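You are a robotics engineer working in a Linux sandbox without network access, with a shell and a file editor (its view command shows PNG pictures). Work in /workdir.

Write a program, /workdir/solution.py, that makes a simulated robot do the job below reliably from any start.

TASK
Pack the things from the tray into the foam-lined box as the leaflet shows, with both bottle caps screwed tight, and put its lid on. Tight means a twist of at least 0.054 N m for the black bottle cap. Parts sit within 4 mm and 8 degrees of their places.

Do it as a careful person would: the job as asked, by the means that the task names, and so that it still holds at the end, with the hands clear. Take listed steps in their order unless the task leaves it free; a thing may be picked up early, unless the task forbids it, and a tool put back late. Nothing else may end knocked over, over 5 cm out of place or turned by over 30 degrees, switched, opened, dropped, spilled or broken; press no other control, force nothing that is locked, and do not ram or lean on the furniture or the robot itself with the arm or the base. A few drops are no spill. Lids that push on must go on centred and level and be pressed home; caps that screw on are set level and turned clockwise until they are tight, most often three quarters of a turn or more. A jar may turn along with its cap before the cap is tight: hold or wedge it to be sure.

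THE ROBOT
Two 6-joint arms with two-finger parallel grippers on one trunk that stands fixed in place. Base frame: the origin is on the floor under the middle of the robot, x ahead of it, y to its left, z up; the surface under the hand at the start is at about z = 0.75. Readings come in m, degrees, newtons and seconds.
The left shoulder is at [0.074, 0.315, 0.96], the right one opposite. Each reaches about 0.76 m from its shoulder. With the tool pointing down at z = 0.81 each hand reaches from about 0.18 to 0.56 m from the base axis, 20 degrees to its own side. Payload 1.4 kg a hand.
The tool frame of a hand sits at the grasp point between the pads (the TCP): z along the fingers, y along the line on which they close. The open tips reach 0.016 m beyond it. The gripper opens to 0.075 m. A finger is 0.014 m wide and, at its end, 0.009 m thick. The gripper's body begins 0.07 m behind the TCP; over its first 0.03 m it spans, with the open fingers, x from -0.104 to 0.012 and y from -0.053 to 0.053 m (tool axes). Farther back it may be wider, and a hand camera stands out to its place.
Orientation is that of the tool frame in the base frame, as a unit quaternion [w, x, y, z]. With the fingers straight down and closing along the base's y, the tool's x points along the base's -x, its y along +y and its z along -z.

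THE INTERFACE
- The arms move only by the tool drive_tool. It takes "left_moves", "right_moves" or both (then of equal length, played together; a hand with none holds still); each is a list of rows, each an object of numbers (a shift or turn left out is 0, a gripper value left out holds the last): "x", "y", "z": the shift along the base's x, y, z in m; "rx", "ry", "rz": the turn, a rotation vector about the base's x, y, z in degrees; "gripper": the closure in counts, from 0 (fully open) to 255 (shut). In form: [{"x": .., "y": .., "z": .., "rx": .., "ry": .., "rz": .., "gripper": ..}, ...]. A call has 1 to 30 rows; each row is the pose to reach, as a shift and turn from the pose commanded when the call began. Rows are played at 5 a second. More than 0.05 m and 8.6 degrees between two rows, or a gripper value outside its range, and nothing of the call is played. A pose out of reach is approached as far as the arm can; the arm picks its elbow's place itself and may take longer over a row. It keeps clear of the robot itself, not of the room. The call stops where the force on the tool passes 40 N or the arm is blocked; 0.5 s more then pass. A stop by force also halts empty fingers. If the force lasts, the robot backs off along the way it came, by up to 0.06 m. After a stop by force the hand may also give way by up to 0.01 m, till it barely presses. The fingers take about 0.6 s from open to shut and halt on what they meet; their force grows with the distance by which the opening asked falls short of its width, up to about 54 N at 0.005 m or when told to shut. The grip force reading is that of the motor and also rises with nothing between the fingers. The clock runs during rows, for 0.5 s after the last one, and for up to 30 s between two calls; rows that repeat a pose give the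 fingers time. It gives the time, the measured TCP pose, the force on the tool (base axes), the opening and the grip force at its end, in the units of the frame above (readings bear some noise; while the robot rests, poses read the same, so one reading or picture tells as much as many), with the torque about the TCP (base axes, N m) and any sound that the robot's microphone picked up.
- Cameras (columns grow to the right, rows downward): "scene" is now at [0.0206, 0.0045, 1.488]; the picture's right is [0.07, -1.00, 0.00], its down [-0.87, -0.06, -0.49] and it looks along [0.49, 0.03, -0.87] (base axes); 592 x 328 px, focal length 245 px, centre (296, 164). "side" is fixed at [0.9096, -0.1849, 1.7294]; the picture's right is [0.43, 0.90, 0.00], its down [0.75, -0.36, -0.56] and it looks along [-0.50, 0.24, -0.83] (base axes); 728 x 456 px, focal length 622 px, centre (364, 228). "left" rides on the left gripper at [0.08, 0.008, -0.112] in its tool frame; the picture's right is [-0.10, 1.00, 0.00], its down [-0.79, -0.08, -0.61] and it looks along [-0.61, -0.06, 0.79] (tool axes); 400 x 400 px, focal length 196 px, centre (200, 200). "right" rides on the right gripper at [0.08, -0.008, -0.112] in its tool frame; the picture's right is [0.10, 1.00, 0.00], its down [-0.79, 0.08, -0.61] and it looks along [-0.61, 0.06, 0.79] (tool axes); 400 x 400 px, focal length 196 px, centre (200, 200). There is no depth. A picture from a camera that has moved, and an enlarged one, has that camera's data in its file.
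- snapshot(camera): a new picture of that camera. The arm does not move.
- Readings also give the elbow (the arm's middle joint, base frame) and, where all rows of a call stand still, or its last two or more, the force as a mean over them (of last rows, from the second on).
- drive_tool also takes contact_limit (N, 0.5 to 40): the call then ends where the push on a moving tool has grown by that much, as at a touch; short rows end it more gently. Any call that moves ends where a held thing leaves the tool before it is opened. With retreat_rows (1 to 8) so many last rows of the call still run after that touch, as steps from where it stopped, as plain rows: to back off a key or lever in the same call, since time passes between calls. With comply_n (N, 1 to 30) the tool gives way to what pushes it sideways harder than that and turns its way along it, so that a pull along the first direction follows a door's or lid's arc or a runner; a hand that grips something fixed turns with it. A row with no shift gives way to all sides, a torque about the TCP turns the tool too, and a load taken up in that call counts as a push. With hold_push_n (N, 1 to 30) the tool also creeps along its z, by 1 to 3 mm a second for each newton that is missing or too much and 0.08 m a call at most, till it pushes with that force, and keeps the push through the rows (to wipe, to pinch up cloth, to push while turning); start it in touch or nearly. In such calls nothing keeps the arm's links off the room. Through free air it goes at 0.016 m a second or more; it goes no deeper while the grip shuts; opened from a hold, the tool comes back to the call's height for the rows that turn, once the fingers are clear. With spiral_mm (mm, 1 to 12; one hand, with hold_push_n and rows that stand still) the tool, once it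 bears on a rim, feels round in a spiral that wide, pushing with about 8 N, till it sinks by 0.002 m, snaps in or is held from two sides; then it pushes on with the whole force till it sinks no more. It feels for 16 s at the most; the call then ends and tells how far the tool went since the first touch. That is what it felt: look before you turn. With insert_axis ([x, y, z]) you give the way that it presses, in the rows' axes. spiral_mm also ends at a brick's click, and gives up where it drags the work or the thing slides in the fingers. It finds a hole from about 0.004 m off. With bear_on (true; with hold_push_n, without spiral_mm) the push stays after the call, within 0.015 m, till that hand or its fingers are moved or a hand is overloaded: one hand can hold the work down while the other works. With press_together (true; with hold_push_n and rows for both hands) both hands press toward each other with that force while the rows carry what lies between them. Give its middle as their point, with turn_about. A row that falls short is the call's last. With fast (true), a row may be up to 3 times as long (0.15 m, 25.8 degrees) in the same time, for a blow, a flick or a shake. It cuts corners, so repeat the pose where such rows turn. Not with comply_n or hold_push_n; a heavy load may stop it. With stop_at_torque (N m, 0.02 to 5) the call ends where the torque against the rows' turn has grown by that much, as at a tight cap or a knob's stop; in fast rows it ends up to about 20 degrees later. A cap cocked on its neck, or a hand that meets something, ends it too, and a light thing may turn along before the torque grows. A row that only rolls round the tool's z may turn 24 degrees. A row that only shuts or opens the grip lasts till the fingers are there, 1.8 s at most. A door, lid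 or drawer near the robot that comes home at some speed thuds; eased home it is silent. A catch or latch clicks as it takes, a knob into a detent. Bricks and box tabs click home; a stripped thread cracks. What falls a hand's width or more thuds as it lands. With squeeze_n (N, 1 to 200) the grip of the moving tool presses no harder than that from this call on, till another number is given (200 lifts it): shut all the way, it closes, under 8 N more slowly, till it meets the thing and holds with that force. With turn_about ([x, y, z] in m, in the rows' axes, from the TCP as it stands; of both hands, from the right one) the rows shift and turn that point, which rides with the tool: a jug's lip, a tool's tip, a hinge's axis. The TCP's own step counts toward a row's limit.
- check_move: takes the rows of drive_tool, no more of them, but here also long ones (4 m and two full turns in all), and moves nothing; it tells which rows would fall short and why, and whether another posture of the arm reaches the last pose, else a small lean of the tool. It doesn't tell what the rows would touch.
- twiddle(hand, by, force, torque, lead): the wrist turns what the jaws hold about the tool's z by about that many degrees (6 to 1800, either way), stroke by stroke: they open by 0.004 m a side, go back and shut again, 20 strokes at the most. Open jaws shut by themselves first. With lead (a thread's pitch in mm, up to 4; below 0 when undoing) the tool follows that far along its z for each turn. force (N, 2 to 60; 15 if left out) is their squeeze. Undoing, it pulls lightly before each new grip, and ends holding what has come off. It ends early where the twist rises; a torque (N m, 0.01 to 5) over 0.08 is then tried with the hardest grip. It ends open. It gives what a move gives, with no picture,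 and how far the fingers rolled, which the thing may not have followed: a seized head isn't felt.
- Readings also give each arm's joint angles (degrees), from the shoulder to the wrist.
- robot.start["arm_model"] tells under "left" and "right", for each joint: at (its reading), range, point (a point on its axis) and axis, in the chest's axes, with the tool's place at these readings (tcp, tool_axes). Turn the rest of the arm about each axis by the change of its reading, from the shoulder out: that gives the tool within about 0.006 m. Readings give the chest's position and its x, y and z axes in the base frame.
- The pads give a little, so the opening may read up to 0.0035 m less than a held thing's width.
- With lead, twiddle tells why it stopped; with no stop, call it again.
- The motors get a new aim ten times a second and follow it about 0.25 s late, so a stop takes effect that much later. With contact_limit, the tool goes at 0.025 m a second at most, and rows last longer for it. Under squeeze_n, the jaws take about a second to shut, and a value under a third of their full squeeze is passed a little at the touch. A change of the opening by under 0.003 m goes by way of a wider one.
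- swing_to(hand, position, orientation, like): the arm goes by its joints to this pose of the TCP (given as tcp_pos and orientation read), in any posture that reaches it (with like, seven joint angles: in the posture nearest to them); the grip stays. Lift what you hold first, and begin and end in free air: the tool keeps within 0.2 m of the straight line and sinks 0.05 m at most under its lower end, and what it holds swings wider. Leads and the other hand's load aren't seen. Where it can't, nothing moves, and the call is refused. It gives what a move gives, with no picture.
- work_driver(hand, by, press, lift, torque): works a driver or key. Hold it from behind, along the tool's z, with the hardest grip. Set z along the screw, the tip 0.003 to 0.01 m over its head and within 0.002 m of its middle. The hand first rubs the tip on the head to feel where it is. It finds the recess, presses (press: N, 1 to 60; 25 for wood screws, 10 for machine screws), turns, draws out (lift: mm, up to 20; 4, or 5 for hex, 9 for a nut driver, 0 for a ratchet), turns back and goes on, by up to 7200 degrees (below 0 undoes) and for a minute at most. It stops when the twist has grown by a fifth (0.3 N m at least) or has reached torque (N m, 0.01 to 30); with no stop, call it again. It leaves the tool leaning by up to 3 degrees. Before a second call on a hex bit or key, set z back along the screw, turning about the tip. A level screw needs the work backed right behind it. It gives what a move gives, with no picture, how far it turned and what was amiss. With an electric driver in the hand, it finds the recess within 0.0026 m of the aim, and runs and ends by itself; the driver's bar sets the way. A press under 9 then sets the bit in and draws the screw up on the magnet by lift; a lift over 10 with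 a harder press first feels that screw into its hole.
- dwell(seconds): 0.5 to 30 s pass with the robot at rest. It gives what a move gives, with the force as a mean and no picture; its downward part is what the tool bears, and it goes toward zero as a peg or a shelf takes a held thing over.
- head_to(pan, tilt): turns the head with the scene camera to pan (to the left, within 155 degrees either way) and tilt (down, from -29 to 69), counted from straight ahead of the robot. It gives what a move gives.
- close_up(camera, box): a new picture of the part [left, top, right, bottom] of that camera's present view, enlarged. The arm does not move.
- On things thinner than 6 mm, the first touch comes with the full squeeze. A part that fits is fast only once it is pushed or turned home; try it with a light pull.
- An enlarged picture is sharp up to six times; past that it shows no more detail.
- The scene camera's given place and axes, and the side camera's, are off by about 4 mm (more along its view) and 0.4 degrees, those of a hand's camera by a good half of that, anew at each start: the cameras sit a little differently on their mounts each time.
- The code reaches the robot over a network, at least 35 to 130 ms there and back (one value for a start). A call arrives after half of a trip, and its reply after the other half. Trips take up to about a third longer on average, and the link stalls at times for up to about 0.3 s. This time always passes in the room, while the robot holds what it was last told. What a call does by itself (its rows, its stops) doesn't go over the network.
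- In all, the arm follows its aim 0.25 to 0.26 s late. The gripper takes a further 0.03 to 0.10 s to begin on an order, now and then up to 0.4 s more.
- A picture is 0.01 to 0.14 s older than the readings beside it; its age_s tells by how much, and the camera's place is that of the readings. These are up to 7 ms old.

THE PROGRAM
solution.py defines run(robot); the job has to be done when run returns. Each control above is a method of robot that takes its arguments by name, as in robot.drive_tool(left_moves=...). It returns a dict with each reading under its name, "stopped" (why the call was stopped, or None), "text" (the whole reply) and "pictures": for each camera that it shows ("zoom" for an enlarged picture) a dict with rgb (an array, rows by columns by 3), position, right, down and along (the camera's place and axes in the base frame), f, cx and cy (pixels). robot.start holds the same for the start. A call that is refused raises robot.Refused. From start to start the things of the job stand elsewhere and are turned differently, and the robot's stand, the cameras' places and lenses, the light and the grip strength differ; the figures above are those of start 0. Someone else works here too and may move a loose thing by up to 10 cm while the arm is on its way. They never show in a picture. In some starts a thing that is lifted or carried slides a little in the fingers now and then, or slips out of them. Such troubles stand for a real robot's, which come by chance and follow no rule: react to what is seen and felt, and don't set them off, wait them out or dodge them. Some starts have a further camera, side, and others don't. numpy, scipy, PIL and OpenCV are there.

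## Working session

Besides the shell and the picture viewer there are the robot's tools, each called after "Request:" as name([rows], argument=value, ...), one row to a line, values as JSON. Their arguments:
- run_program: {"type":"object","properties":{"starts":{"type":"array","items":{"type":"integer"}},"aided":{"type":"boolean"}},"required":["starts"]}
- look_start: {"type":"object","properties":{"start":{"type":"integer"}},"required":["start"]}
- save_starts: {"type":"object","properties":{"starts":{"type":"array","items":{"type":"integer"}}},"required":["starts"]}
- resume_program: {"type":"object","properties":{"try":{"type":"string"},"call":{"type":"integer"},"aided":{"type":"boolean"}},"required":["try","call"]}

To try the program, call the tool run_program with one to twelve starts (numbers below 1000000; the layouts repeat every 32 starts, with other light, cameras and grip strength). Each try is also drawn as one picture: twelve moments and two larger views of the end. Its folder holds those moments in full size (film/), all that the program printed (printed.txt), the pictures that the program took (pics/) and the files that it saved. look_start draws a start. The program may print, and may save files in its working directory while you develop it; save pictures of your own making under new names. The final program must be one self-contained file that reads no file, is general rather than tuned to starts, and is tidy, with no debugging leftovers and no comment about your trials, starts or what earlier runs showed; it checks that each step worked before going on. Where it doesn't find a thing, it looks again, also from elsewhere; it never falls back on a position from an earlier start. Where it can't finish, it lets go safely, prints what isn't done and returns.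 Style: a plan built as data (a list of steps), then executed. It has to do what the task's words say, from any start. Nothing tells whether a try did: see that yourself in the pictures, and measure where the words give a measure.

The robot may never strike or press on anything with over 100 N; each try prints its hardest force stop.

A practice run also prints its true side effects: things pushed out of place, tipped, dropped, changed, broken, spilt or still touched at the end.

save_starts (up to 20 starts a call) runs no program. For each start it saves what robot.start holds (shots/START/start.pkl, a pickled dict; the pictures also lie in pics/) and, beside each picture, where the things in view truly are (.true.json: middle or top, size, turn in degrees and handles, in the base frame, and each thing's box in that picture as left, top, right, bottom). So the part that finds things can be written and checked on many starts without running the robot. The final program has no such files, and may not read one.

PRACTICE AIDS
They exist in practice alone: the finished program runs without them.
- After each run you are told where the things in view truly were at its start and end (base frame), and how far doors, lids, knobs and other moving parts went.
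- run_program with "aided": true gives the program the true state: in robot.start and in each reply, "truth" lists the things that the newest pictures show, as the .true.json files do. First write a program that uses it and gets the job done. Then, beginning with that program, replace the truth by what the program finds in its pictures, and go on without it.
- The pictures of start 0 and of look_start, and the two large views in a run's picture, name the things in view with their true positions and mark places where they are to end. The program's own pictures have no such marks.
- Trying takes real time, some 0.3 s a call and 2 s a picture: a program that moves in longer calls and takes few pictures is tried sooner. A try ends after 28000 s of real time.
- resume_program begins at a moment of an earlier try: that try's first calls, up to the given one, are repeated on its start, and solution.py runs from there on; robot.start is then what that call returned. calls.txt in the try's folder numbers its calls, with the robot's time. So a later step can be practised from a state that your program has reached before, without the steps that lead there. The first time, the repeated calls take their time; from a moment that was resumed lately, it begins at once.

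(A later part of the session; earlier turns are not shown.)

```bash
cd /workdir; cat src/70_job.py
```

```text
# ---------------------------------------------------------------- what is where

CALIBRATION_ANGLES = [  # lean, sideways lean and roll of the tool, in degrees, for the left arm
    (15, 0, 0), (20, 12, -45), (15, -15, -90), (30, 15, -100), (35, -12, -30), (12, 18, 20), (30, -10, 60),
    (15, 12, 100), (8, -18, 85), (45, 0, 10)]
SURVEY_ANGLES = [(0, 0, 0), (10, 0, -90), (10, 0, 90), (25, 0, 0), (30, 0, -70), (30, 0, 70), (5, 0, -110),
                 (5, 0, 110), (40, 0, 20), (10, 0, -40), (10, 0, 40), (40, 0, -20)]
FACING = np.arange(-125, -54, 2.5) * DEG    # how the box may be turned, or its opposite
SURVEY_CHANGES = [(0, 0, 0), (5, 12, -15), (8, -12, 15)]  # so that each survey looks from elsewhere than the last
TABLE = shift(0.5, 0, TABLE_Z), [block(1500, 2500, -100, 0)]
TABLE_LOAD = shift(0.5, 0, TABLE_Z), [block(1500, 2500, 0, 80)]
LEAFLET_SOLIDS = [block(400, 500, 0, 320, x=200, y=-250)]


class Lost(Trouble):
    """Something is not where it was."""


@dataclass(eq=False)
class Part:
    kind: str
    pose: np.ndarray
    place: str = None   # the name of its place in the box, once it is there
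    turned: float = 0   # for a cap: how far it has been screwed on

    @property
    def shape(self):
        return SHAPES[self.kind]

    @property
    def body(self):
        return self.pose, self.shape.solids

    @property
    def corners(self):
        return apply(self.pose, self.shape.corners)

    def doubt(self, turns_deg, shifts_mm):
        """A spread about and along the base's axes."""
        return lever(inverse(self.pose) @ shift(*self.pose[:3, 3])) @ spread(turns_deg, shifts_mm)


def on_table(pose):
    return standing(*pose[:2, 3], TABLE_Z, yaw_of(pose))


def grid(frame, xs, ys, step):
    """Points that cover a rectangle in a frame's plane."""
    x, y = np.meshgrid(np.arange(*xs, step), np.arange(*ys, step))
    return apply(frame, np.dstack([x, y, 0 * x]))


class Bench:
    """The arms, and what is known of the things on the table."""

    def __init__(self, robot):
        self.robot = robot
        self.arms = {side: Arm(robot, side) for side in ('left', 'right')}
        self.box = self.tray = self.lid = None
        self.lid_place = None   # where the lid lay on the table
        self.false_boxes = []
        self.parts = []
        self.phantoms = []  # what was taken for a part and turned out to be none
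        self.surveys = 0
        self.leaflet_x = None   # the leaflet leans back from here, behind the box and on the right of the tray

    def holder(self):
        return next((arm for arm in self.arms.values() if arm.part), None)

    def holder_of(self, part):
        return next((arm for arm in self.arms.values() if arm.part is part), None)

    def loose(self, kind=None):
        """The parts that are neither packed nor held."""
        return [part for part in self.parts if not part.place and not self.holder_of(part) and kind in (None, part.kind)]

    def packed(self, place):
        return next((part for part in self.parts if part.place == place), None)

    def missing(self):
        """The kind of each part that has not been found."""
        wanted = Counter(place.kind for place in PLACES.values()) - Counter(part.kind for part in self.parts)
        return [kind for kind in COLOURS for _ in range(wanted[kind])]

    def leaflet(self):
        return shift(self.leaflet_x, self.tray[Y, 3] - 0.18, TABLE_Z) @ turn(Y, 25 * DEG), LEAFLET_SOLIDS

    def things(self, *without):
        """The box, the tray and the parts that no hand holds."""
        return [(self.box, box_shape().solids), (self.tray, TRAY_SOLIDS),
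                *(part.body for part in self.parts if part not in without and not self.holder_of(part))]

    def obstacles(self, *without):
        """All that is known to stand about."""
        return [TABLE] if self.tray is None else [TABLE, self.leaflet(), *self.things(*without)]

    def blockers(self, *without):
        """All that is known to block a view."""
        held = [(arm.tool @ arm.held, arm.part.shape.solids) for arm in self.arms.values() if arm.part not in (None, *without)]
        return self.things(*without) + held

    def surroundings(self):
        """The obstacles for long moves, which keep above whatever may stand on the table unseen."""
        return self.obstacles() + [TABLE_LOAD]

    def park(self, *arms):
        for arm in arms or self.arms.values():
            if abs(arm.joints - arm.rest).max() > 3 * DEG:
                arm.travel(arm.rest, self.surroundings())

    def call(self, arm):
        """Makes room for an arm."""
        self.park(*(other for other in self.arms.values() if other is not arm))
        return arm

    # ------------------------------------------------------------ the box, the tray and the lid

    def overview(self, camera):
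        self.park()
        return View(self.robot.snapshot(camera=camera)['pictures'][camera])

    def spot(self, shape, views, middle, reach, yaws, other_than=()):
        """Finds a large thing that stands level, within some reach of a point."""
        guesses = [guess for view in views for guess in sweep(shape, view, middle, reach, yaws, 4 * MM, 6)]
        fits = [refine(shape, guess, views, spread((0, 0, 5), (20, 20, 3)), 4 * MM) for guess in guesses]
        found = max(fits, key=lambda one: one.support * one.count / (one.count + 50)
                    - any(np.less(gap(one.pose, pose), (0.02, 10 * DEG)).all() for pose in other_than))
        LOG('spot', round(found.support, 2), found.count, found.pose[:3, 3], yaw_of(found.pose) / DEG)
        return found

    def prepare(self):
        """Finds the box and the tray with the fixed cameras, and calibrates both arms against the box."""
        shape, facings = box_shape(spacing=6), np.r_[FACING, FACING + np.pi]
        views = {camera: self.overview(camera) for camera in ('scene', 'side') if camera in self.robot.start['pictures']}
        boxes = {camera: self.spot(shape, [view], (0.42, -0.05, TABLE_Z), (0.25, 0.35), facings, self.false_boxes)
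                 for camera, view in views.items()}
        camera, found = max(boxes.items(), key=lambda item: item[1].support)
        self.box = on_table(found.pose)
        self.leaflet_x = apply(self.box, BOX.corners)[:, X].max()
        trays = [self.spot(TRAY, [view], self.box[:3, 3] + [0.05, 0.33, 0], (0.15, 0.13), np.arange(-15, 16, 1.5) * DEG)
                 for view in views.values()]
        self.tray = on_table(max(trays, key=lambda tray: tray.support).pose)
        for side in ('right', 'left'):
            good = self.calibrate(self.arms[side])
            again = refine(shape, found.pose, [self.overview(camera)], spread(0.05, 0.3), 1 * MM)
            LOG('still', round(found.support, 2), round(again.support, 2))
            if again.support < found.support - 0.07:
                raise Lost('the box was moved')
            if not good:
                self.false_boxes = [self.box]
                raise Trouble(f'the {side} camera has not seen enough of the box')

    def look_about(self, arm, middle):
        """Pictures from a hand's camera of what lies round a point."""
        return self.tour(arm, grid(shift(*middle), (-0.18, 0.181), (-0.18, 0.181), 0.06).reshape(-1, 3) + [0, 0, 0.04], 3)

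    def find_lid(self):
        """Finds the lid on the table: near its last place or, at first, on the right of the box."""
        middle = self.lid_place[:3, 3] if self.lid else self.box[:3, 3] - [0, 0.35, 0]
        found = self.spot(LID, self.look_about(self.arms['right'], middle), middle, (0.2, 0.2), np.arange(-180, 0, 2.5) * DEG)
        if found.support < 0.5:
            raise Trouble('the lid was not found')
        if not self.lid:
            self.lid = Part('lid', None)
            self.parts.append(self.lid)
        self.lid.pose = self.lid_place = on_table(found.pose)

    def follow_box(self):
        """Finds the box anew; tells whether it has been moved."""
        views = self.look_about(self.arms['left' if self.arms['right'].part else 'right'], self.box[:3, 3])
        found = self.spot(self.box_edges(6), views, self.box[:3, 3], (0.14, 0.14), yaw_of(self.box) + np.arange(-45, 46, 2.5) * DEG)
        LOG('follow', D(self.box, found.pose))
        if found.support < 0.5:
            raise Trouble('the box was not found')
        before = self.box
        self.move_box(on_table(found.pose))
        return gap(before, self.box)[0] > 0.008

    def box_edges(self, spacing):
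        return box_shape(frozenset(part.place for part in self.parts), spacing)

    def move_box(self, pose):
        for part in self.parts:
            if part.place:
                part.pose = pose @ inverse(self.box) @ part.pose
        self.box = pose

    def fit_box(self, views, near, sigma):
        """The box's pose as it shows round a pose near which the hand is to work."""
        found = fit(self.box_edges(3), self.box, views, lever(inverse(self.box) @ near) @ sigma, self.blockers()[1:])
        LOG(' box', round(found.support, 2), found.count, D(near, found.pose @ inverse(self.box) @ near))
        [SHOW(view, box_shape(), found.pose) for view in views]
        if found.count > 25 and found.support < 0.6:
            raise Lost('the box is not where it was')
        return found.pose

    def check_box(self, views, near, sigma):
        self.move_box(self.fit_box(views, near, sigma))

    def calibrate(self, arm):
        """Learns how far an arm's readings are off, from pictures of the box; tells whether enough of them agree."""
        self.call(arm).model = ArmModel(arm.side, arm.model.mount)
        mirror = np.array([1, 1, 1] if arm.side == 'left' else [1, -1, -1])
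        points = apply(self.box, [(x * MM, y * MM, FOAM_TOP * MM) for x, y, *_ in POCKETS.values()])
        misfits = np.zeros(0)
        for angles in CALIBRATION_ANGLES:
            doubt = 1 / (1 + len(misfits))
            tool = arm.vantage(points, mirror * angles, 0.875 + 0.075 * doubt + np.array([0, 0.03, 0.06]),
                               self.surroundings(), 0.03 + 0.05 * doubt, (4 + 12 * doubt) * DEG)
            if tool is None:
                continue
            arm.travel(tool, self.surroundings(), opening=0, margin=0.03 + 0.03 * doubt)
            view = arm.look()
            found = align(box_shape(), self.box, view, int(15 + 45 * doubt))
            if found.support > 0.55:
                arm.model.learn(arm.joints, view.pose, found, self.box)
                misfits = arm.model.solve()
        LOG('cal', arm.side, misfits.round(1))
        return (misfits < 2).sum() >= 6

    # ------------------------------------------------------------ the parts

    def tour(self, arm, points, count):
        """Pictures from several sides that between them show the points."""
        views, need = [], np.ones(len(points))
        for angles in np.array(SURVEY_ANGLES[:count]) + SURVEY_CHANGES[self.surveys % len(SURVEY_CHANGES)]:
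            tool = self.call(arm).vantage(points, angles, [0.87, 0.9, 0.93], self.surroundings(), 0.025, 4 * DEG, need)
            if tool is not None:
                arm.travel(tool, self.surroundings(), opening=0)
                views.append(arm.look())
                views[-1].blockers += [(arm.tool @ arm.held, arm.part.shape.solids)] if arm.part else []
                near = np.linalg.norm(points - views[-1].pose[:3, 3], axis=1) < 0.36
                need[views[-1].sees(points) & near] *= 0.35
        return views

    def ground(self, points):
        """The points, put on what lies under them."""
        heights = np.full(points.shape[:-1], TABLE_Z)
        for pose, half, height in ((self.tray, TRAY.high, TRAY_FLOOR), (self.lid.pose, LID.high, LID_TOP),
                                   (self.box, BOX.high, FOAM_TOP)):
            heights[(abs(apply(inverse(pose), points)) < half)[..., :2].all(-1)] = TABLE_Z + height * MM
        return np.concatenate([points[..., :2], heights[..., None]], -1)

    def survey(self):
        """Makes sure of the parts that are known and seeks the others: about the tray, then the box, then the lid."""
        left, right = self.arms.values()
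        area = self.tray, (-0.22, 0.33), (-0.19, 0.31)
        views = self.tour(left, grid(*area, 0.06).reshape(-1, 3) + [0.03, 0.03, 0.03], 12)
        self.place_tray(views)
        grey = tone_of(views, grid(self.tray, (-0.16, 0.16), (-0.14, 0.14), 0.01), 'tray')
        self.seek(left, views, grey, area, [(self.box, BOX.solids)])
        if self.missing():
            area = self.box, (-0.22, 0.22), (-0.2, 0.2)
            views = self.tour(left, grid(*area, 0.06).reshape(-1, 3) + [0, 0, 0.03], 9)
            self.seek(left, views, grey, area, [(self.box, box_shape().solids)])
        if self.missing() or any(part is not self.lid and part.pose[Y, 3] < self.box[Y, 3] for part in self.loose()):
            area = self.lid.pose, (-0.25, 0.25), (-0.2, 0.2)
            views = self.tour(right, grid(*area, 0.06).reshape(-1, 3) + [0, 0, 0.03], 9)
            grey = tone_of(views, grid(self.lid.pose @ shift(z=LID_TOP * MM), (-0.13, 0.13), (-0.09, 0.09), 0.01), 'white')
            self.seek(right, views, grey, area, [(self.box, BOX.solids)])
        self.surveys, self.phantoms = self.surveys + 1, []
        if self.missing():
            raise Trouble('not found: ' + ', '.join(self.missing()))

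    def place_tray(self, views):
        fits = []
        for x, y in ((0, 0), (0.035, 0), (-0.035, 0), (0, 0.035), (0, -0.035), (0.07, 0), (-0.07, 0)):
            fits.append(fit(TRAY, self.tray @ shift(x, y), views, spread((0.1, 0.1, 1.5), (12, 12, 1)), self.blockers()[2:]))
            LOG('tray', round(fits[-1].support, 2), fits[-1].count, D(self.tray, fits[-1].pose))
            if fits[-1].support > 0.72:
                break
        self.tray = on_table(max(fits, key=lambda found: found.support).pose)

    def seek(self, arm, views, grey, area, known):
        """Forgets the loose parts that the views show to be gone, and adds the missing ones that they show."""
        for part in self.loose():
            found = self.glance(part, [view for view in views if Search.distance(view, part.pose[:3, 3]) < 0.4])
            if found.count > 60 and found.support < 0.45:
                LOG('gone', part.kind, found.support, found.count)
                self.forget(part)
        if not self.missing():
            return
        search = Search(views, grey, self.ground(grid(*area, SEARCH_CELL)))
        for body in known + [part.body for part in self.parts if not self.holder_of(part)]:
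            search.exclude(*body)
        for sure in (True, False, False):
            for kind in self.missing():
                mark, pose = search.best(kind, False, self.phantoms)
                if mark < 0.8 and not sure:
                    mark, pose = max((mark, pose), search.best(kind, True, self.phantoms), key=lambda one: one[0])
                LOG('seek', kind, sure, round(mark, 2), pose[:3, 3], pose[2, 2].round(1))
                part = Part(kind, pose)
                if mark > 0.8 or (mark > 0.6 and not sure and self.confirm(arm, part)):
                    self.parts.append(part)
                    search.exclude(*part.body)

    def study(self, arm, part):
        """Enlarged pictures of a part from three sides."""
        views = []
        for angles in SURVEY_ANGLES[:6]:
            tool = self.call(arm).vantage(part.corners, angles, [0.87, 0.9, 0.93], self.surroundings(), 0.025, 4 * DEG)
            if tool is not None and len(views) < 3:
                arm.travel(tool, self.surroundings())
                views.append(arm.look(part.corners, 0.02))
        return views

    def confirm(self, arm, part):
        """Whether pictures from close by show a part that may be there."""
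        views = self.study(arm, part)
        found = fit(part.shape, part.pose, views, part.doubt((1, 1, 4), (3, 3, 1)), self.blockers())
        LOG('confirm', part.kind, round(found.support, 2), found.count, D(part.pose, found.pose))
        if found.support < 0.5:
            self.phantoms.append(part)
            return False
        part.pose = found.pose
        return True

    def glance(self, part, views):
        return refine(part.shape, part.pose, views, part.doubt((0.3, 0.3, 1.5), (2, 2, 1)), 2 * MM, self.blockers(part))

    def sight(self, arm, part, turns_deg, shifts_mm, border=0.01):
        """Looks at a part where it rests and brings its pose up to date, unless it is hidden."""
        view = arm.look(part.corners, border)
        found = fit(part.shape, part.pose, [view], part.doubt(turns_deg, shifts_mm), self.blockers(part))
        LOG(' sight', round(found.support, 2), found.count, D(part.pose, found.pose))
        SHOW(view, part.shape, found.pose)
        if found.support > 0.36 and found.count > 15:
            part.pose = found.pose
        elif found.count > 30:
            self.forget(part)
            raise Lost(f'the {part.kind} is not where it was')

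    def forget(self, part):
        """Leaves a part to be sought anew."""
        if part is not self.lid and not part.place:
            self.parts.remove(part)

    def check_around(self, arm):
        """Makes sure that the things under a hand, which it must keep clear of, have not been moved."""
        view = arm.look()
        found = refine(self.box_edges(4), self.box, [view], spread(0.5, 3), 3 * MM, self.blockers()[1:])
        LOG(' around box', round(found.support, 2), found.count)
        if found.count > 100 and found.support < 0.4:
            raise Lost('the box is not where it was')
        for part in self.loose():
            if np.linalg.norm(part.pose[:2, 3] - arm.tool[:2, 3]) < 0.2:
                found = self.glance(part, [view])
                if found.count > 25 and found.support < 0.45:
                    wide = found.support
                    view_of_it = arm.look(part.corners, 0.02)
                    found = fit(part.shape, part.pose, [view_of_it], part.doubt((0.5, 0.5, 3), (3, 3, 2)), self.blockers(part))
                    LOG(' around', part.kind, round(wide, 2), round(found.support, 2), found.count)
                    if found.count > 25 and found.support < 0.33:
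                        self.forget(part)
                        raise Lost(f'the {part.kind} is not where it was')
```

```bash
cd /workdir; cat src/75_work.py
```

```text
# ---------------------------------------------------------------- carrying parts

SQUEEZE, FIRM_SQUEEZE = 30, 50  # N
HEAVY = ('battery', 'adaptor', 'heater', 'lid')
PROBE = 0.014                   # how far a part is sent into its place, to feel whether it enters
LID_PRESS = 0.018               # how far the hand is sent past the lid's seat; the soft arm makes that about 9 N


class Packer(Bench):
    errand = None   # the place that the carried part is meant for, and the room that it is to leave free
    source = None   # the pose from which it was taken

    def seats(self, name):
        """The poses at which a part may be let go in its place, and what each costs."""
        place = PLACES[name]
        if place.kind == 'cap':
            yaws = np.arange(0, 360, 30) * DEG
            return self.box @ shift(place.x, place.y, place.floor) @ turn(Z, yaws), 0 * yaws
        if name == 'lid':
            poses = self.box @ shift(z=place.floor) @ turn(Z, [0, np.pi])
            return poses, 2.0 * (poses[:, :3, X] @ self.lid.pose[:3, X] < 0)
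        ways = [(0, 0, 0), (0.007, 0, 0.4)]
        if abs(place.y) > 0.04:
            ways += [(0.011, np.sign(place.y) * tilt * DEG, 0.5 + 0.15 * tilt) for tilt in (4, 8)]
        poses = [shift(place.x, place.y, place.floor + drop) @ turn(X, tilt) @ turn(Z, yaw)
                 for drop, tilt, _ in ways for yaw in (0, np.pi)]
        return self.box @ np.array(poses), np.repeat([cost for *_, cost in ways], 2)

    def bottle_for(self, cap):
        return self.packed(cap.replace('cap', 'bottle'))

    def rests(self, part, keep_free=()):
        """The free poses on the tray and the lid at which a part may be set down, and what each costs."""
        if part is self.lid:
            return self.lid_place[None], np.zeros(1)
        others = [other.body for other in self.parts if other not in (part, self.lid)]
        others += [(self.box, BOX.solids), (self.lid.pose, LID.solids[1:]), self.leaflet(), *keep_free]
        upright = part.pose[Z, Z] > 0.7
        on_tray = resting_places(part.shape, self.tray @ shift(z=TRAY_FLOOR * MM), (0.157, 0.137), others, upright)
        on_lid = resting_places(part.shape, self.lid.pose @ shift(z=LID_TOP * MM), (0.13, 0.09), others, upright)
        return np.concatenate([on_tray[0], on_lid[0]]), np.r_[on_tray[1], on_lid[1] + 0.8]

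    def plan(self, part, place, keep_free=(), without=()):
        """The next carry of a part toward its place (with none: aside) or, if a hand holds it, the rest of this carry."""
        arms, grasps, obstacles = list(self.arms.values()), grasps_for(part.kind), self.obstacles(part, *without)
        holder = self.holder_of(part)
        if holder:
            grasps = Grasps(np.concatenate([grasps.tools, [inverse(holder.held)]]), np.r_[grasps.widths, holder.opening],
                            np.r_[grasps.costs, 3])
            take = np.full((len(arms), len(grasps.costs)), np.inf)
            take[arms.index(holder), -1] = -3
        else:
            take = np.array([station_costs(arm, part.pose, grasps, obstacles) for arm in arms])
        if place is None:
            ends, leave = [None], np.zeros((1, take.size))
        else:
            ends, prices = self.seats(place)
            leave = np.array([np.concatenate([station_costs(arm, end, grasps, obstacles) + price + 0.8 * self.blind(arm, end, grasps)
                                              for arm in arms]) for end, price in zip(ends, prices)])
        leg = first_leg(arms, grasps, take.ravel(), leave, ends, lambda: self.rests(part, keep_free), obstacles, bool(place))
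        cost = leg.cost if leg else np.inf
        if not holder and part is not self.lid and part.pose[Z, Z] > 0.95 and take.min() > 0.7:
            askew = askew_grasps(part.kind)
            for arm in arms:
                costs = station_costs(arm, part.pose, askew, obstacles) + askew.costs + 2.5 * CARRY_COST + leave.min()
                if costs.min() < cost:
                    cost, best = costs.min(), costs.argmin()
                    leg = Leg(arm, askew.tools[best], askew.widths[best], None, False, cost)
        return leg

    def blind(self, arm, end, grasps):
        """For each grasp, whether a wall of the box would hide the place from the hand's camera."""
        mouth = inverse(self.box) @ shift(z=0.02) @ end
        return hidden((mouth @ grasps.tools @ arm.model.mount)[:, :3, 3], mouth[:3, 3], box_shape().solids[:4], 0)

    def choose(self, places):
        """The next carry for one of the places: its part, its errand and its leg."""
        for place in places:
            options = [(part, (place, ()), self.plan(part, place)) for part in self.loose(PLACES[place].kind)]
            options = [option for option in options if option[2]]
            if options:
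                return min(options, key=lambda option: option[2].cost)
        for place in places:
            for part in self.loose(PLACES[place].kind):
                option = self.clear_way(part, place)
                if option:
                    return option
        raise Trouble(f'no way was found to pack the {places[0]}')

    def clear_way(self, part, place):
        """A carry that takes away one of the loose parts that keep the hand from this one."""
        near = sorted(set(self.loose()) - {part, self.lid}, key=lambda other: gap(other.pose, part.pose)[0])
        for without in [*([other] for other in near[:6]), *itertools.combinations(near[:5], 2), near]:
            leg = self.plan(part, place, (), without)
            if leg is None:
                continue
            hand = [(leg.arm.above(part.pose @ leg.grasp, height), open_hand(leg.width)) for height in (0, 0.03)]
            for other in without:
                if clearance(other.shape.solids, other.pose, hand)[0] < 0.006:
                    aside = self.plan(other, None, hand)
                    if aside:
                        return other, (None, hand), aside
        return None

    def pack(self, *places):
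        """Puts parts into these places, in any order."""
        for _ in range(10 * len(places)):
            waiting = [place for place in places if not self.packed(place)]
            if not waiting:
                return
            arm, leg = self.holder(), None
            if not arm:
                part, self.errand, leg = self.choose(waiting)
                arm = leg.arm
                t = part.pose @ leg.grasp
                LOG(part.kind, self.errand[0], arm.side, 'final' if leg.final else 'askew' if leg.end is None else 'rest', 'cost %.1f slant %.0f tilt %.0f' % (leg.cost, np.arccos(np.clip(-t[2, 2], -1, 1)) / DEG, np.arcsin(t[2, 1]) / DEG), leg.grasp[:3, 3] / MM, leg.grasp[:3, 1])
                self.pick(arm, part, leg)
            self.deliver(arm, leg)
        raise Trouble(f'the {waiting[0]} does not get to its place')

    def deliver(self, arm, leg):
        """Takes the part in a hand to its place or to a resting place."""
        part, arrived = arm.part, False
        for _ in range(5):
            if not self.still_fits(arm, leg):
                leg, arrived = self.plan(part, *self.errand) or self.way_back(arm), False
                LOG(' replanned', leg.final, leg.cost)
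            if arrived:
                break
            self.hover(arm, leg.end @ inverse(arm.held))
            part.pose, before = arm.tool @ arm.held, self.box
            view = arm.look(np.vstack([part.corners, leg.end[:3, 3]]), 0.07)
            self.check_hold(arm, view)
            if leg.final:
                self.check_box([view], leg.end, spread(0.5, (4, 4, 2)))
                leg.end = self.box @ inverse(before) @ leg.end
                if part.kind == 'cap':
                    bottle = self.bottle_for(self.errand[0])
                    self.sight(arm, bottle, (0.5, 0.5, 2), (0.8, 0.8, 0.4), 0.02)
                    leg.end[:2, 3] = apply(bottle.pose, (0, 0, bottle.shape.high[Z]))[0, :2]
            else:
                self.check_around(arm)
            arrived = True
        else:
            raise Trouble(f'the {part.kind} keeps moving in the fingers')
        if leg.final:
            self.insert(arm, self.errand[0], inverse(self.box) @ leg.end)
        else:
            self.set_down(arm, leg.end)

    def hold_cost(self, arm, pose, least):
        """What it costs to leave the part in a hand at a pose, as it now sits in the fingers."""
        hold = Grasps(inverse(arm.held)[None], np.array([arm.opening]), np.zeros(1))
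        return station_costs(arm, pose, hold, self.obstacles(), least)[0]

    def still_fits(self, arm, leg):
        return leg is not None and leg.end is not None and (leg.end is self.source or self.hold_cost(arm, leg.end, LEAST_ROOM / 3) < np.inf)

    def way_back(self, arm):
        """A leg that takes the part in a hand to any resting place, or else to where it was taken."""
        poses, prices = self.rests(arm.part)
        costs = reach_costs(arm, poses @ inverse(arm.held)) + prices
        for best in np.argsort(costs)[:150]:
            if self.hold_cost(arm, poses[best], LEAST_ROOM) < np.inf:
                return Leg(arm, inverse(arm.held), arm.opening, poses[best], False, costs[best])
        return Leg(arm, inverse(arm.held), arm.opening, self.source, False, np.inf)

    def hover(self, arm, tool, opening=None):
        self.call(arm).travel(arm.above(tool, LIFT), self.surroundings(), opening)
        arm.settle(arm.above(tool, LIFT), 0.004)

    def reach_round(self, arm, part, grasp, width):
        """Brings the open fingers round a part, looking at it on the way down."""
        self.hover(arm, part.pose @ grasp, width + 2 * FINGER_GAP)
        self.sight(arm, part, (0.3, 0.3, 3), (4, 4, 1), 0.02)
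        self.check_around(arm)
        arm.column(part.pose @ grasp, 0.03)
        arm.settle(arm.above(part.pose @ grasp, 0.03), 0.002)
        self.sight(arm, part, (0.3, 0.3, 1), (1, 1, 0.7))
        tool = part.pose @ grasp
        arm.column(tool, 0, 0.01, gain=0)
        LOG(' down', D(tool, arm.tool), arm.force)
        if arm.tool[Z, 3] > tool[Z, 3] + 0.007 or not arm.settle(tool, 0.0015):
            arm.mishaps.append(tool)
            raise Trouble(f'the fingers did not get round the {part.kind}')

    def pick(self, arm, part, leg):
        self.reach_round(arm, part, leg.grasp, leg.width)
        found = fit(part.shape, part.pose, [arm.look(part.corners)], part.doubt(0.3, 0.5), self.blockers(part))
        LOG(' last sight', round(found.support, 2), found.count, D(part.pose, found.pose))
        part.pose, tool = found.pose if found.support > 0.4 else part.pose, arm.tool
        arm.grip(0, FIRM_SQUEEZE if part.kind in HEAVY else SQUEEZE)
        LOG(' grip', arm.opening, leg.width, D(tool, arm.tool), arm.force)
        if arm.empty:
            arm.mishaps.append(tool)
            raise Lost(f'the fingers missed the {part.kind}')
        shares = (1, 0.7, 0.4, 0) if leg.end is None else (1,)
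        arm.taken = [squared(inverse(tool) @ part.pose, part.kind, share) for share in shares]
        arm.part, arm.held, self.source = part, arm.taken[0], part.pose
        arm.rise()
        self.check_hold(arm, arm.look(apply(arm.tool @ arm.held, part.shape.corners), 0.02))
        LOG(' opening', arm.opening)

    def check_hold(self, arm, view):
        """Brings up to date how a part sits in the fingers."""
        part, walls = arm.part, [(self.box, box_shape().solids[:4])]
        if arm.empty:
            raise Lost(f'the {part.kind} has slipped out of the fingers')

        def near(held, turns, shifts):
            return fit(part.shape, arm.tool @ held, [view], lever(inverse(held)) @ spread(turns, shifts), walls)

        if len(arm.taken) > 1:
            fits = [near(held, 3, 2) for held in arm.taken]
            LOG(' askew', [(round(f.support, 2), D(arm.taken[0], inverse(arm.tool) @ f.pose)) for f in fits], D(arm.taken[0], arm.taken[-1]))
            arm.taken = [inverse(arm.tool) @ max(fits, key=lambda found: found.support).pose]
        found, slid = near(arm.taken[0], 0.8, 0.7), near(arm.taken[0], (1, 6, 1), (4, 0.7, 4))
        if max(found.support, slid.support) < 0.5:
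            slid = max(slid, near(arm.taken[0], (1, 15, 1), (8, 0.7, 8)), key=lambda one: one.support)
        LOG(' hold', round(found.support, 2), round(slid.support, 2), found.count, D(arm.taken[0], inverse(arm.tool) @ found.pose), D(arm.taken[0], inverse(arm.tool) @ slid.pose))
        if slid.support > found.support + (0.25 if part.kind == 'cap' else 0.1):
            found, arm.taken = slid, [inverse(arm.tool) @ slid.pose]
        SHOW(view, part.shape, found.pose)
        part.pose, arm.held = found.pose, inverse(arm.tool) @ found.pose

    def insert(self, arm, name, seat):
        """Lowers the part in a hand into its place, to a pose in the box's frame, and lets it go."""
        part, place = arm.part, PLACES[name]
        depth = place.mouth - seat[Z, 3]
        mouth, probe = shift(z=depth) @ seat, min(depth, PROBE)
        arm.ease(self.box @ mouth @ inverse(arm.held), 0.028, 0.018)
        view = self.look_at_mouth(arm, mouth)
        self.check_hold(arm, view)
        self.check_box([view], self.box @ mouth, spread(0.3, 1.5))
        tool = self.box @ mouth @ inverse(arm.held)
        arm.ease(tool, 0.012, 0.008, 0.004)
        LOG(' at', D(self.box @ mouth, arm.tool @ arm.held))
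        for hop in range(14):
            arm.column(tool, -probe, 0.005, gain=0)
            LOG(' in', D(self.box @ mouth, arm.tool @ arm.held), arm.force)
            if arm.tool[Z, 3] < tool[Z, 3] - 0.6 * probe:
                break
            aside = 0.25 * MM * max(hop - 1, 0) * np.array([np.cos(2.4 * hop), np.sin(2.4 * hop)])
            blocked, tool = tool, self.corrected(arm, tool, shift(*aside) @ mouth)
            arm.column(blocked, 0.016, gain=0)
            arm.column(tool, 0.006, 0.004, gain=0)
        else:
            arm.mishaps.append(self.box @ seat @ inverse(arm.held))
            raise Trouble(f'the {part.kind} does not go into its place')
        if part is self.lid:
            arm.column(tool, -depth - LID_PRESS, 0.004, gain=0)
            LOG(' pressed', D(self.box @ seat, arm.tool @ arm.held), arm.force, TEXT(arm.text))
        if depth > probe:
            arm.column(tool, -depth, 0.004, gain=0)
            LOG(' down to', D(self.box @ seat, arm.tool @ arm.held), arm.force)
        part.pose = arm.tool @ arm.held
        self.release(arm)
        view = arm.look(part.corners, 0.03)
        self.check_box([view], part.pose, spread(0.4, (2.5, 2.5, 1.5)))
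        self.check_seat(arm, part, name, standing(*seat[:2, 3], place.floor, yaw_of(seat)), [view])

    def look_at_mouth(self, arm, mouth):
        part = arm.part
        part.pose = arm.tool @ arm.held
        return arm.look(np.vstack([part.corners, apply(self.box @ mouth, part.shape.corners[::2])]), 0.03)

    def corrected(self, arm, tool, mouth):
        """A better aim for a hand whose part has come to rest on the rim of its place.

        That the part touches the rim tells its distance from the camera, so one picture shows how far off it is.
        """
        part, view = arm.part, self.look_at_mouth(arm, mouth)
        if arm.empty:
            raise Lost(f'the {part.kind} has slipped out of the fingers')
        box = self.fit_box([view], self.box @ mouth, spread(0.5, (2, 2, 3)))
        resting = shift(z=(box @ mouth - part.pose)[Z, 3]) @ part.pose
        found = fit(part.shape, resting, [view], spread(25 * np.linalg.norm(part.shape.size), (2.5, 2.5, 0.5)),
                    [(box, box_shape().solids[:4])])
        SHOW(view, part.shape, found.pose)
        LOG(' rests', round(found.support, 2), found.count, D(box @ mouth, found.pose), D(resting, found.pose))
        arm.held = inverse(arm.tool) @ found.pose
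        arm.taken, miss = [arm.held], to_step(inverse(box @ mouth) @ found.pose)
        tool = self.box @ mouth @ to_pose(-miss * [0.6, 0.6, 0.6, 0.85, 0.85, 0]) @ inverse(self.box @ mouth) @ tool
        return shift(z=(self.box @ mouth - tool @ arm.held)[Z, 3]) @ tool

    def seat_fit(self, part, place, home, views):
        """How a part shows in its place: at home or, if the views clearly say so, caught on the way there."""
        depth, blockers = place.mouth - place.floor, self.blockers(part)
        tilts = np.minimum(0.6 * depth / part.shape.size[[Y, X]] / DEG, (4, 8))
        seated = fit(part.shape, home, views, spread(1.5, (1, 1, 2)), blockers)
        stuck = max((fit(part.shape, shift(z=share * depth) @ home, views, spread((*tilts, 2), (2.5, 2, 0.2 * depth / MM)), blockers)
                     for share in (0.4, 0.9)), key=lambda one: one.support)
        found = stuck if stuck.support > seated.support + 0.07 else seated
        LOG(' seated', part.kind, round(seated.support, 2), round(stuck.support, 2), seated.count, D(home, seated.pose), D(home, stuck.pose))
        SHOW(views[0], part.shape, found.pose)
        high = (apply(found.pose, part.shape.corners) - apply(home, part.shape.corners))[:, Z].max()
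        return found, found.support > 0.45 and high < (0.003 if part is self.lid else 0.005)

    def check_seat(self, arm, part, name, home, views):
        """Counts a part as packed if it has settled at a pose in the box's frame; in doubt it looks from all sides."""
        place, home = PLACES[name], self.box @ home
        found, sits = self.seat_fit(part, place, home, views)
        if not sits:
            part.pose, part.place = shift(z=(place.mouth - place.floor) / 2) @ home, None
            found, sits = self.seat_fit(part, place, home, self.study(arm, part))
        if not sits:
            part.pose = found.pose
            if found.support < 0.45:
                self.forget(part)
            raise Trouble(f'the {part.kind} is not in its place')
        part.pose, part.place = home, name

    def release(self, arm):
        arm.grip(arm.opening + 2 * FINGER_GAP + 1 * MM)
        arm.part = None
        arm.rise()

    def set_down(self, arm, pose):
        part, tool = arm.part, pose @ inverse(arm.held)
        arm.column(tool, 0.008)
        arm.settle(arm.above(tool, 0.008), 0.0015)
        arm.column(tool, -0.004, 0.004, gain=0)
        LOG(' set down', D(pose, arm.tool @ arm.held), arm.force)
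        if (arm.tool @ arm.held)[Z, 3] > pose[Z, 3] + 0.004:
            arm.mishaps.append(tool)
            raise Trouble(f'something is in the way of the {part.kind}')
        part.pose = pose
        self.release(arm)
        self.sight(arm, part, (0.3, 0.3, 3), (3, 3, 1), 0.02)
```

```bash
cd /workdir; cat src/80_run.py; cat harness.py
```

```text
# ---------------------------------------------------------------- caps, lid and recovery

PITCH = 0.0025
CAP_Z, TIGHT_CAP_Z = 0.066, 0.062   # of a cap's foot in the box's frame, when it is set on and when it is tight
LEAST_TURN = 240 * DEG
CAP_SQUEEZE = 12        # N
TWIST = 0.07            # N m at which a stroke ends; the job asks for 0.054
CAP_WIDTH = 0.019       # leaves the open fingers a little less than the usual gap
STROKE_STEP = 6 * DEG


class Job(Packer):
    def stroke_for(self, cap):
        """The arm that can turn a cap farthest at one go, and its grasps along that stroke, clockwise."""
        yaws = -np.arange(0, 2 * np.pi, STROKE_STEP)
        pose = self.box @ shift(*(inverse(self.box) @ cap.pose)[:2, 3], TIGHT_CAP_Z)
        obstacles = self.obstacles(self.bottle_for(cap.place), *self.caps())
        strokes = []
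        for arm, slant in itertools.product(self.arms.values(), np.array([0, 15, 30, -15, 45]) * DEG):
            tools = turn(Z, yaws) @ shift(z=0.0105) @ turn(Y, slant) @ shift(z=0.016) @ POINT_DOWN
            costs = station_costs(arm, pose, Grasps(tools, np.full(len(yaws), CAP_WIDTH), 0 * yaws), obstacles, 0.003)
            good = np.tile(np.isfinite(costs) & (arm.model.leeway(pose @ tools) > 5 * DEG), 2)
            for first in range(len(yaws)):
                length = np.argmin(good[first:])
                strokes.append((min(length * STROKE_STEP, 150 * DEG) - 2 * abs(slant) + 0.001 * length, length, arm,
                                np.roll(tools, -first, 0)[:length]))
        _, length, arm, tools = max(strokes, key=lambda stroke: stroke[0] - 9 * (stroke[1] < 7))
        if length < 7:
            raise Trouble('no hand can turn the cap')
        return arm, inverse(cap.pose) @ shift(z=cap.pose[Z, 3] - pose[Z, 3]) @ pose @ tools

    def caps(self):
        return [part for part in self.parts if part.kind == 'cap' and part.place]

    def twist(self, arm, cap, stroke, squeeze, **options):
        """Grips a cap, turns it along a stroke and goes back open; gives the clockwise angle and why it ended."""
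        arm.settle(cap.pose @ stroke[0], 0.001)
        arm.grip(0, squeeze)
        if arm.empty:
            cap.place = None
            self.forget(cap)
            raise Lost('the cap is not on its bottle')
        start, angles = arm.tool, -np.unwrap(yaw_of(stroke @ inverse(stroke[0])))
        path = arm.model.joints(shift(z=-0.0015 - PITCH * angles / (2 * np.pi)) @ cap.pose @ stroke)
        stopped = arm.drive(subdivide([arm.joints, *path[1:], path[-1]]), gain=0, **options)
        reached = np.linalg.norm(path - arm.joints, axis=1).argmin()
        LOG(' twist', round(angles[reached] / DEG), (stopped or '')[:45], D(start, arm.tool), arm.torque, arm.force, arm.opening, [t for t in TEXT(arm.text) if 'stopped' not in t])
        if stopped:
            centre = shift(*cap.pose[:3, 3])
            eased = centre @ turn(Z, 4 * DEG) @ inverse(centre) @ arm.tool
            arm.drive(subdivide([arm.joints, arm.model.joints(eased)]), gain=0)
        arm.grip(CAP_WIDTH + 2 * FINGER_GAP)
        cap.turned += angles[reached]
        cap.pose[Z, 3] = self.box[Z, 3] + max(CAP_Z - PITCH * max(cap.turned, 0) / (2 * np.pi), TIGHT_CAP_Z)
        arm.drive(subdivide([arm.joints, *arm.model.joints(cap.pose @ stroke[reached::-1])]))
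        return angles[reached], stopped

    def screw_on(self, name):
        """Sets a cap on its bottle and turns it until two strokes in a row end at the twist that makes it tight.

        The light grip slips before the thread can be harmed. A cap that jams early is undone, to be set on anew.
        """
        self.pack(name)
        cap, stalls = self.packed(name), 0
        arm, stroke = self.stroke_for(cap)
        LOG('screw', arm.side, len(stroke) * STROKE_STEP / DEG, np.arccos(-stroke[0][2, 2].clip(-1, 1)) / DEG)
        self.reach_round(arm, cap, stroke[0], CAP_WIDTH)
        for _ in range(4 + int(8 * np.pi / (len(stroke) * STROKE_STEP))):
            angle, stopped = self.twist(arm, cap, stroke, CAP_SQUEEZE + max(cap.turned - 4 * np.pi, 0), stop_at_torque=TWIST)
            if stopped and 'torque' not in stopped:
                raise Trouble(f'the hand was stopped at the cap: {stopped}')
            stalls = 0 if not stopped else stalls + 1 if angle < 40 * DEG else 1
            if stalls == 2:
                break
        jammed = stalls < 2 or cap.turned < LEAST_TURN
        if jammed or not self.sits_down(arm, cap):
            self.unscrew(arm, cap, stroke)
            raise Trouble(f'the {name} did not get tight')

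    def sits_down(self, arm, cap):
        """Whether a cap shows level, and as far down on its bottle as a tight one."""
        arm.rise()
        view = arm.look(cap.corners, 0.06)
        self.check_box([view], cap.pose, spread((0.3, 0.3, 3), (3, 3, 1)))
        found = fit(cap.shape, cap.pose, [view], spread(2, (0.7, 0.7, 3)), self.blockers(cap))
        LOG(' screwed', round(cap.turned / DEG), round(found.support, 2), D(cap.pose, found.pose), (inverse(self.box) @ found.pose)[:3, 3] / MM)
        SHOW(view, cap.shape, found.pose)
        return found.support > 0.45 and found.pose[Z, 3] < self.box[Z, 3] + CAP_Z - 0.0005 and found.pose[Z, Z] > np.cos(6 * DEG)

    def unscrew(self, arm, cap, stroke):
        self.reach_round(arm, cap, stroke[-1], CAP_WIDTH)
        cap.turned = min(cap.turned, 4 * np.pi)
        for _ in range(2 + int(cap.turned / (len(stroke) * STROKE_STEP))):
            self.twist(arm, cap, stroke[::-1], 2 * CAP_SQUEEZE)
        cap.place, cap.turned = None, 0

    def inspect(self):
        """Makes sure, before the lid hides them, where the box is and that the parts are still in their places."""
        arm, parts = self.arms['right'], [part for part in self.parts if part.place]
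        views = self.tour(arm, np.array([apply(part.pose, part.shape.middle)[0] for part in parts]), 4)
        self.check_box(views, self.box, spread((0.1, 0.1, 1), (4, 4, 1)))
        for part in parts:
            found = refine(part.shape, part.pose, views, spread(2, 1.5), 2 * MM, self.blockers(part))
            LOG(' inspect', part.place, round(found.support, 2), found.count, D(part.pose, found.pose))
            if found.count > 60 and found.support < 0.65 and part.kind != 'cap' and 'bottle' not in part.kind:
                self.check_seat(arm, part, part.place, inverse(self.box) @ part.pose, views)

    def close(self):
        self.pack(*POCKETS)
        if not self.holder():
            self.inspect()
        self.pack('lid')

    def uncover(self):
        """Takes a lid that is not home from the box back to the table."""
        self.errand, leg = (None, ()), self.plan(self.lid, None)
        if leg is None:
            raise Trouble('no hand can take the lid')
        self.pick(leg.arm, self.lid, leg)
        self.deliver(leg.arm, leg)

    def clear_hands(self):
        """Gives up a part that has slipped out, and takes the hands up from between things."""
        for arm in self.arms.values():
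            if arm.part and arm.empty:
                self.forget(arm.part)
                arm.part = None
            if arm.room(arm.tool, self.surroundings())[0] < 0.005:
                arm.rise()

    def recover(self):
        """Finds out anew where things are, after a trouble."""
        self.clear_hands()
        if not self.surveys:
            return
        if self.loose('lid') and self.lid.pose[Z, 3] > TABLE_Z + 0.04:
            self.uncover()
        moved = self.follow_box()
        if self.loose('lid') and not self.arms['right'].part:
            self.find_lid()
        if self.missing() or not moved and set(self.loose()) - {self.lid}:
            self.survey()

    def put_back(self):
        """Sets down what a hand still holds."""
        if arm := self.holder():
            end = self.way_back(arm).end
            self.hover(arm, end @ inverse(arm.held))
            self.set_down(arm, end)


# ---------------------------------------------------------------- the plan

TRIES = 6
PLAN = [  # what each step is for, its method and the arguments
    ('find the box and calibrate the arms', Job.prepare, ()),
    ('find the lid', Job.find_lid, ()),
    ('find the parts', Job.survey, ()),
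    ('pack the bottles', Job.pack, ('teal bottle', 'brown bottle')),
    ("screw on the teal bottle's cap", Job.screw_on, ('teal cap',)),
    ("screw on the brown bottle's cap", Job.screw_on, ('brown cap',)),
    ('pack the soap and the batteries', Job.pack, ('soap', 'left battery', 'right battery')),
    ('pack the plugs', Job.pack, ('charger', 'adaptor', 'heater')),
    ('pack the reels', Job.pack, ('red reel', 'white reel')),
    ('pack the tubes', Job.pack, ('green tube', 'white tube')),
    ('pack the cartons', Job.pack, ('thread', 'plasters', 'cotton buds')),
    ('check the box and put the lid on', Job.close, ()),
    ('take the hands away', Job.park, ())]


def attempt(job, title, *actions):
    """Carries out some actions; tells whether they worked."""
    try:
        for action in actions:
            action()
    except (Trouble, job.robot.Refused, ValueError) as trouble:
        print(f'Trouble in "{title}": {trouble}')
        LOG('TROUBLE', title, repr(trouble), WHERE(trouble))
        return False
    return True


def run(robot):
    job = Job(robot)
    for number, (title, method, arguments) in enumerate(PLAN):
        step = partial(method, job, *arguments)
        if not (attempt(job, title, step) or any(attempt(job, title, job.recover, step) for _ in range(TRIES))):
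            for action in (job.clear_hands, job.put_back, job.park):
                attempt(job, 'let go', action)
            print('Not done:', '; '.join(title for title, *_ in PLAN[number:]))
            return
    print('The box is packed and closed.')


import sys,pickle,time,traceback,os
sys.path.insert(0,'/workdir')
os.environ.setdefault('OMP_NUM_THREADS','1');os.environ.setdefault('OPENBLAS_NUM_THREADS','1')
import numpy as np,cv2
cv2.setNumThreads(1)
import kit
from kit import *
np.set_printoptions(precision=3,suppress=True,linewidth=220)
class Rec:
    """Wraps the robot; appends every call and reply to rec.pkl (pictures stay in pics/)."""
    def __init__(s,robot):
        s._r=robot;s.start=robot.start;s.Refused=robot.Refused;s.n=0;s.t=0;s.last=robot.start
        with open('rec.pkl','wb') as f: pickle.dump((0,'start',{},strip(robot.start)),f)
    def __getattr__(s,name):
        if name.startswith('_'): raise AttributeError(name)
        def call(**k):
            r=getattr(s._r,name)(**k);s.n+=1;s.t=r.get('t',s.t);s.last=r
            with open('rec.pkl','ab') as f: pickle.dump((s.n,name,k,strip(r)),f)
            return r
        return call
def strip(r):
    r=dict(r)
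    if r.get('pictures'): r['pictures']={c:{k:v for k,v in p.items() if k!='rgb'} for c,p in r['pictures'].items()}
    return r
def setup(robot):
    R=Rec(robot);open('log.txt','w').close();open('views.pkl','wb').close()
    def LOG(*w):
        with open('log.txt','a') as f: print('[%d %.0fs %.0fc]'%(R.n,R.t,time.process_time()),*w,file=f)
    kit.LOG=LOG
    look=kit.Arm.look
    def logged(s,*a,**k):
        v=look(s,*a,**k);v.n=R.n
        with open('views.pkl','ab') as f: pickle.dump(dict(n=R.n,side=s.side,tag=getattr(R,'__dict__').get('tag'),pose=v.pose,tool=s.tool,opening=s.opening,joints=s.joints,f=v.focal,c=v.centre),f)
        return v
    kit.Arm.look=logged
    return R,LOG
def save(job,name):
    r=job.robot;job.robot=None
    for a in job.arms.values(): a.robot=None
    pickle.dump(job,open(name,'wb'))
    job.robot=r
    for a in job.arms.values(): a.robot=r
def SHOW(view,shape,pose):
    with open('fits.pkl','ab') as f: pickle.dump((getattr(view,'n',0),next((k for k,s in SHAPES.items() if s is shape),'box'),pose),f)
kit.SHOW=SHOW
KIND={'brown bath':'brown bottle','teal mouth':'teal bottle','blue trave':'battery','pink soap ':'soap','black trav':'adaptor','white mat ':'heater','orange cub':'charger','white cabl':'white reel','red cable ':'red reel','white show':'white tube','green hand':'green tube','yellow pla':'plasters','purple cot':'cotton buds','beige thre':'thread'}
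def truthparts(T):
    out=[]
    for t in T:
        k=KIND.get(t['name'][:10])
        if k is None: continue
        p=standing(*t['centre'][:2],t['foot_top_z'][0],t['yaw']*DEG)
        out.append(Part(k,p@postures(SHAPES[k])[1] if t['tilt']>45 else p))
    return out
def load(name,R):
    job=pickle.load(open(name,'rb'));job.robot=R
    for a in job.arms.values(): a.robot=R
    return job
def full(robot,resume=None,first=0):
    R,LOG=setup(robot);attempt=kit.attempt;count=[first]
    def logged(job,title,*actions):
        R.tag=title[:14];LOG('==',title,len(actions))
        try: ok=attempt(job,title,*actions)
        except Exception:
            LOG('CRASH',traceback.format_exc()[-900:]);raise
        if ok and title!='let go':
            count[0]+=1;save(job,f'job{count[0]}.pkl');LOG('saved',count[0])
        return ok
    kit.attempt=logged
    if resume:
        job=load(resume,R);kit.Job=lambda robot:job;kit.PLAN=kit.PLAN[first:]
    kit.run(R)
```

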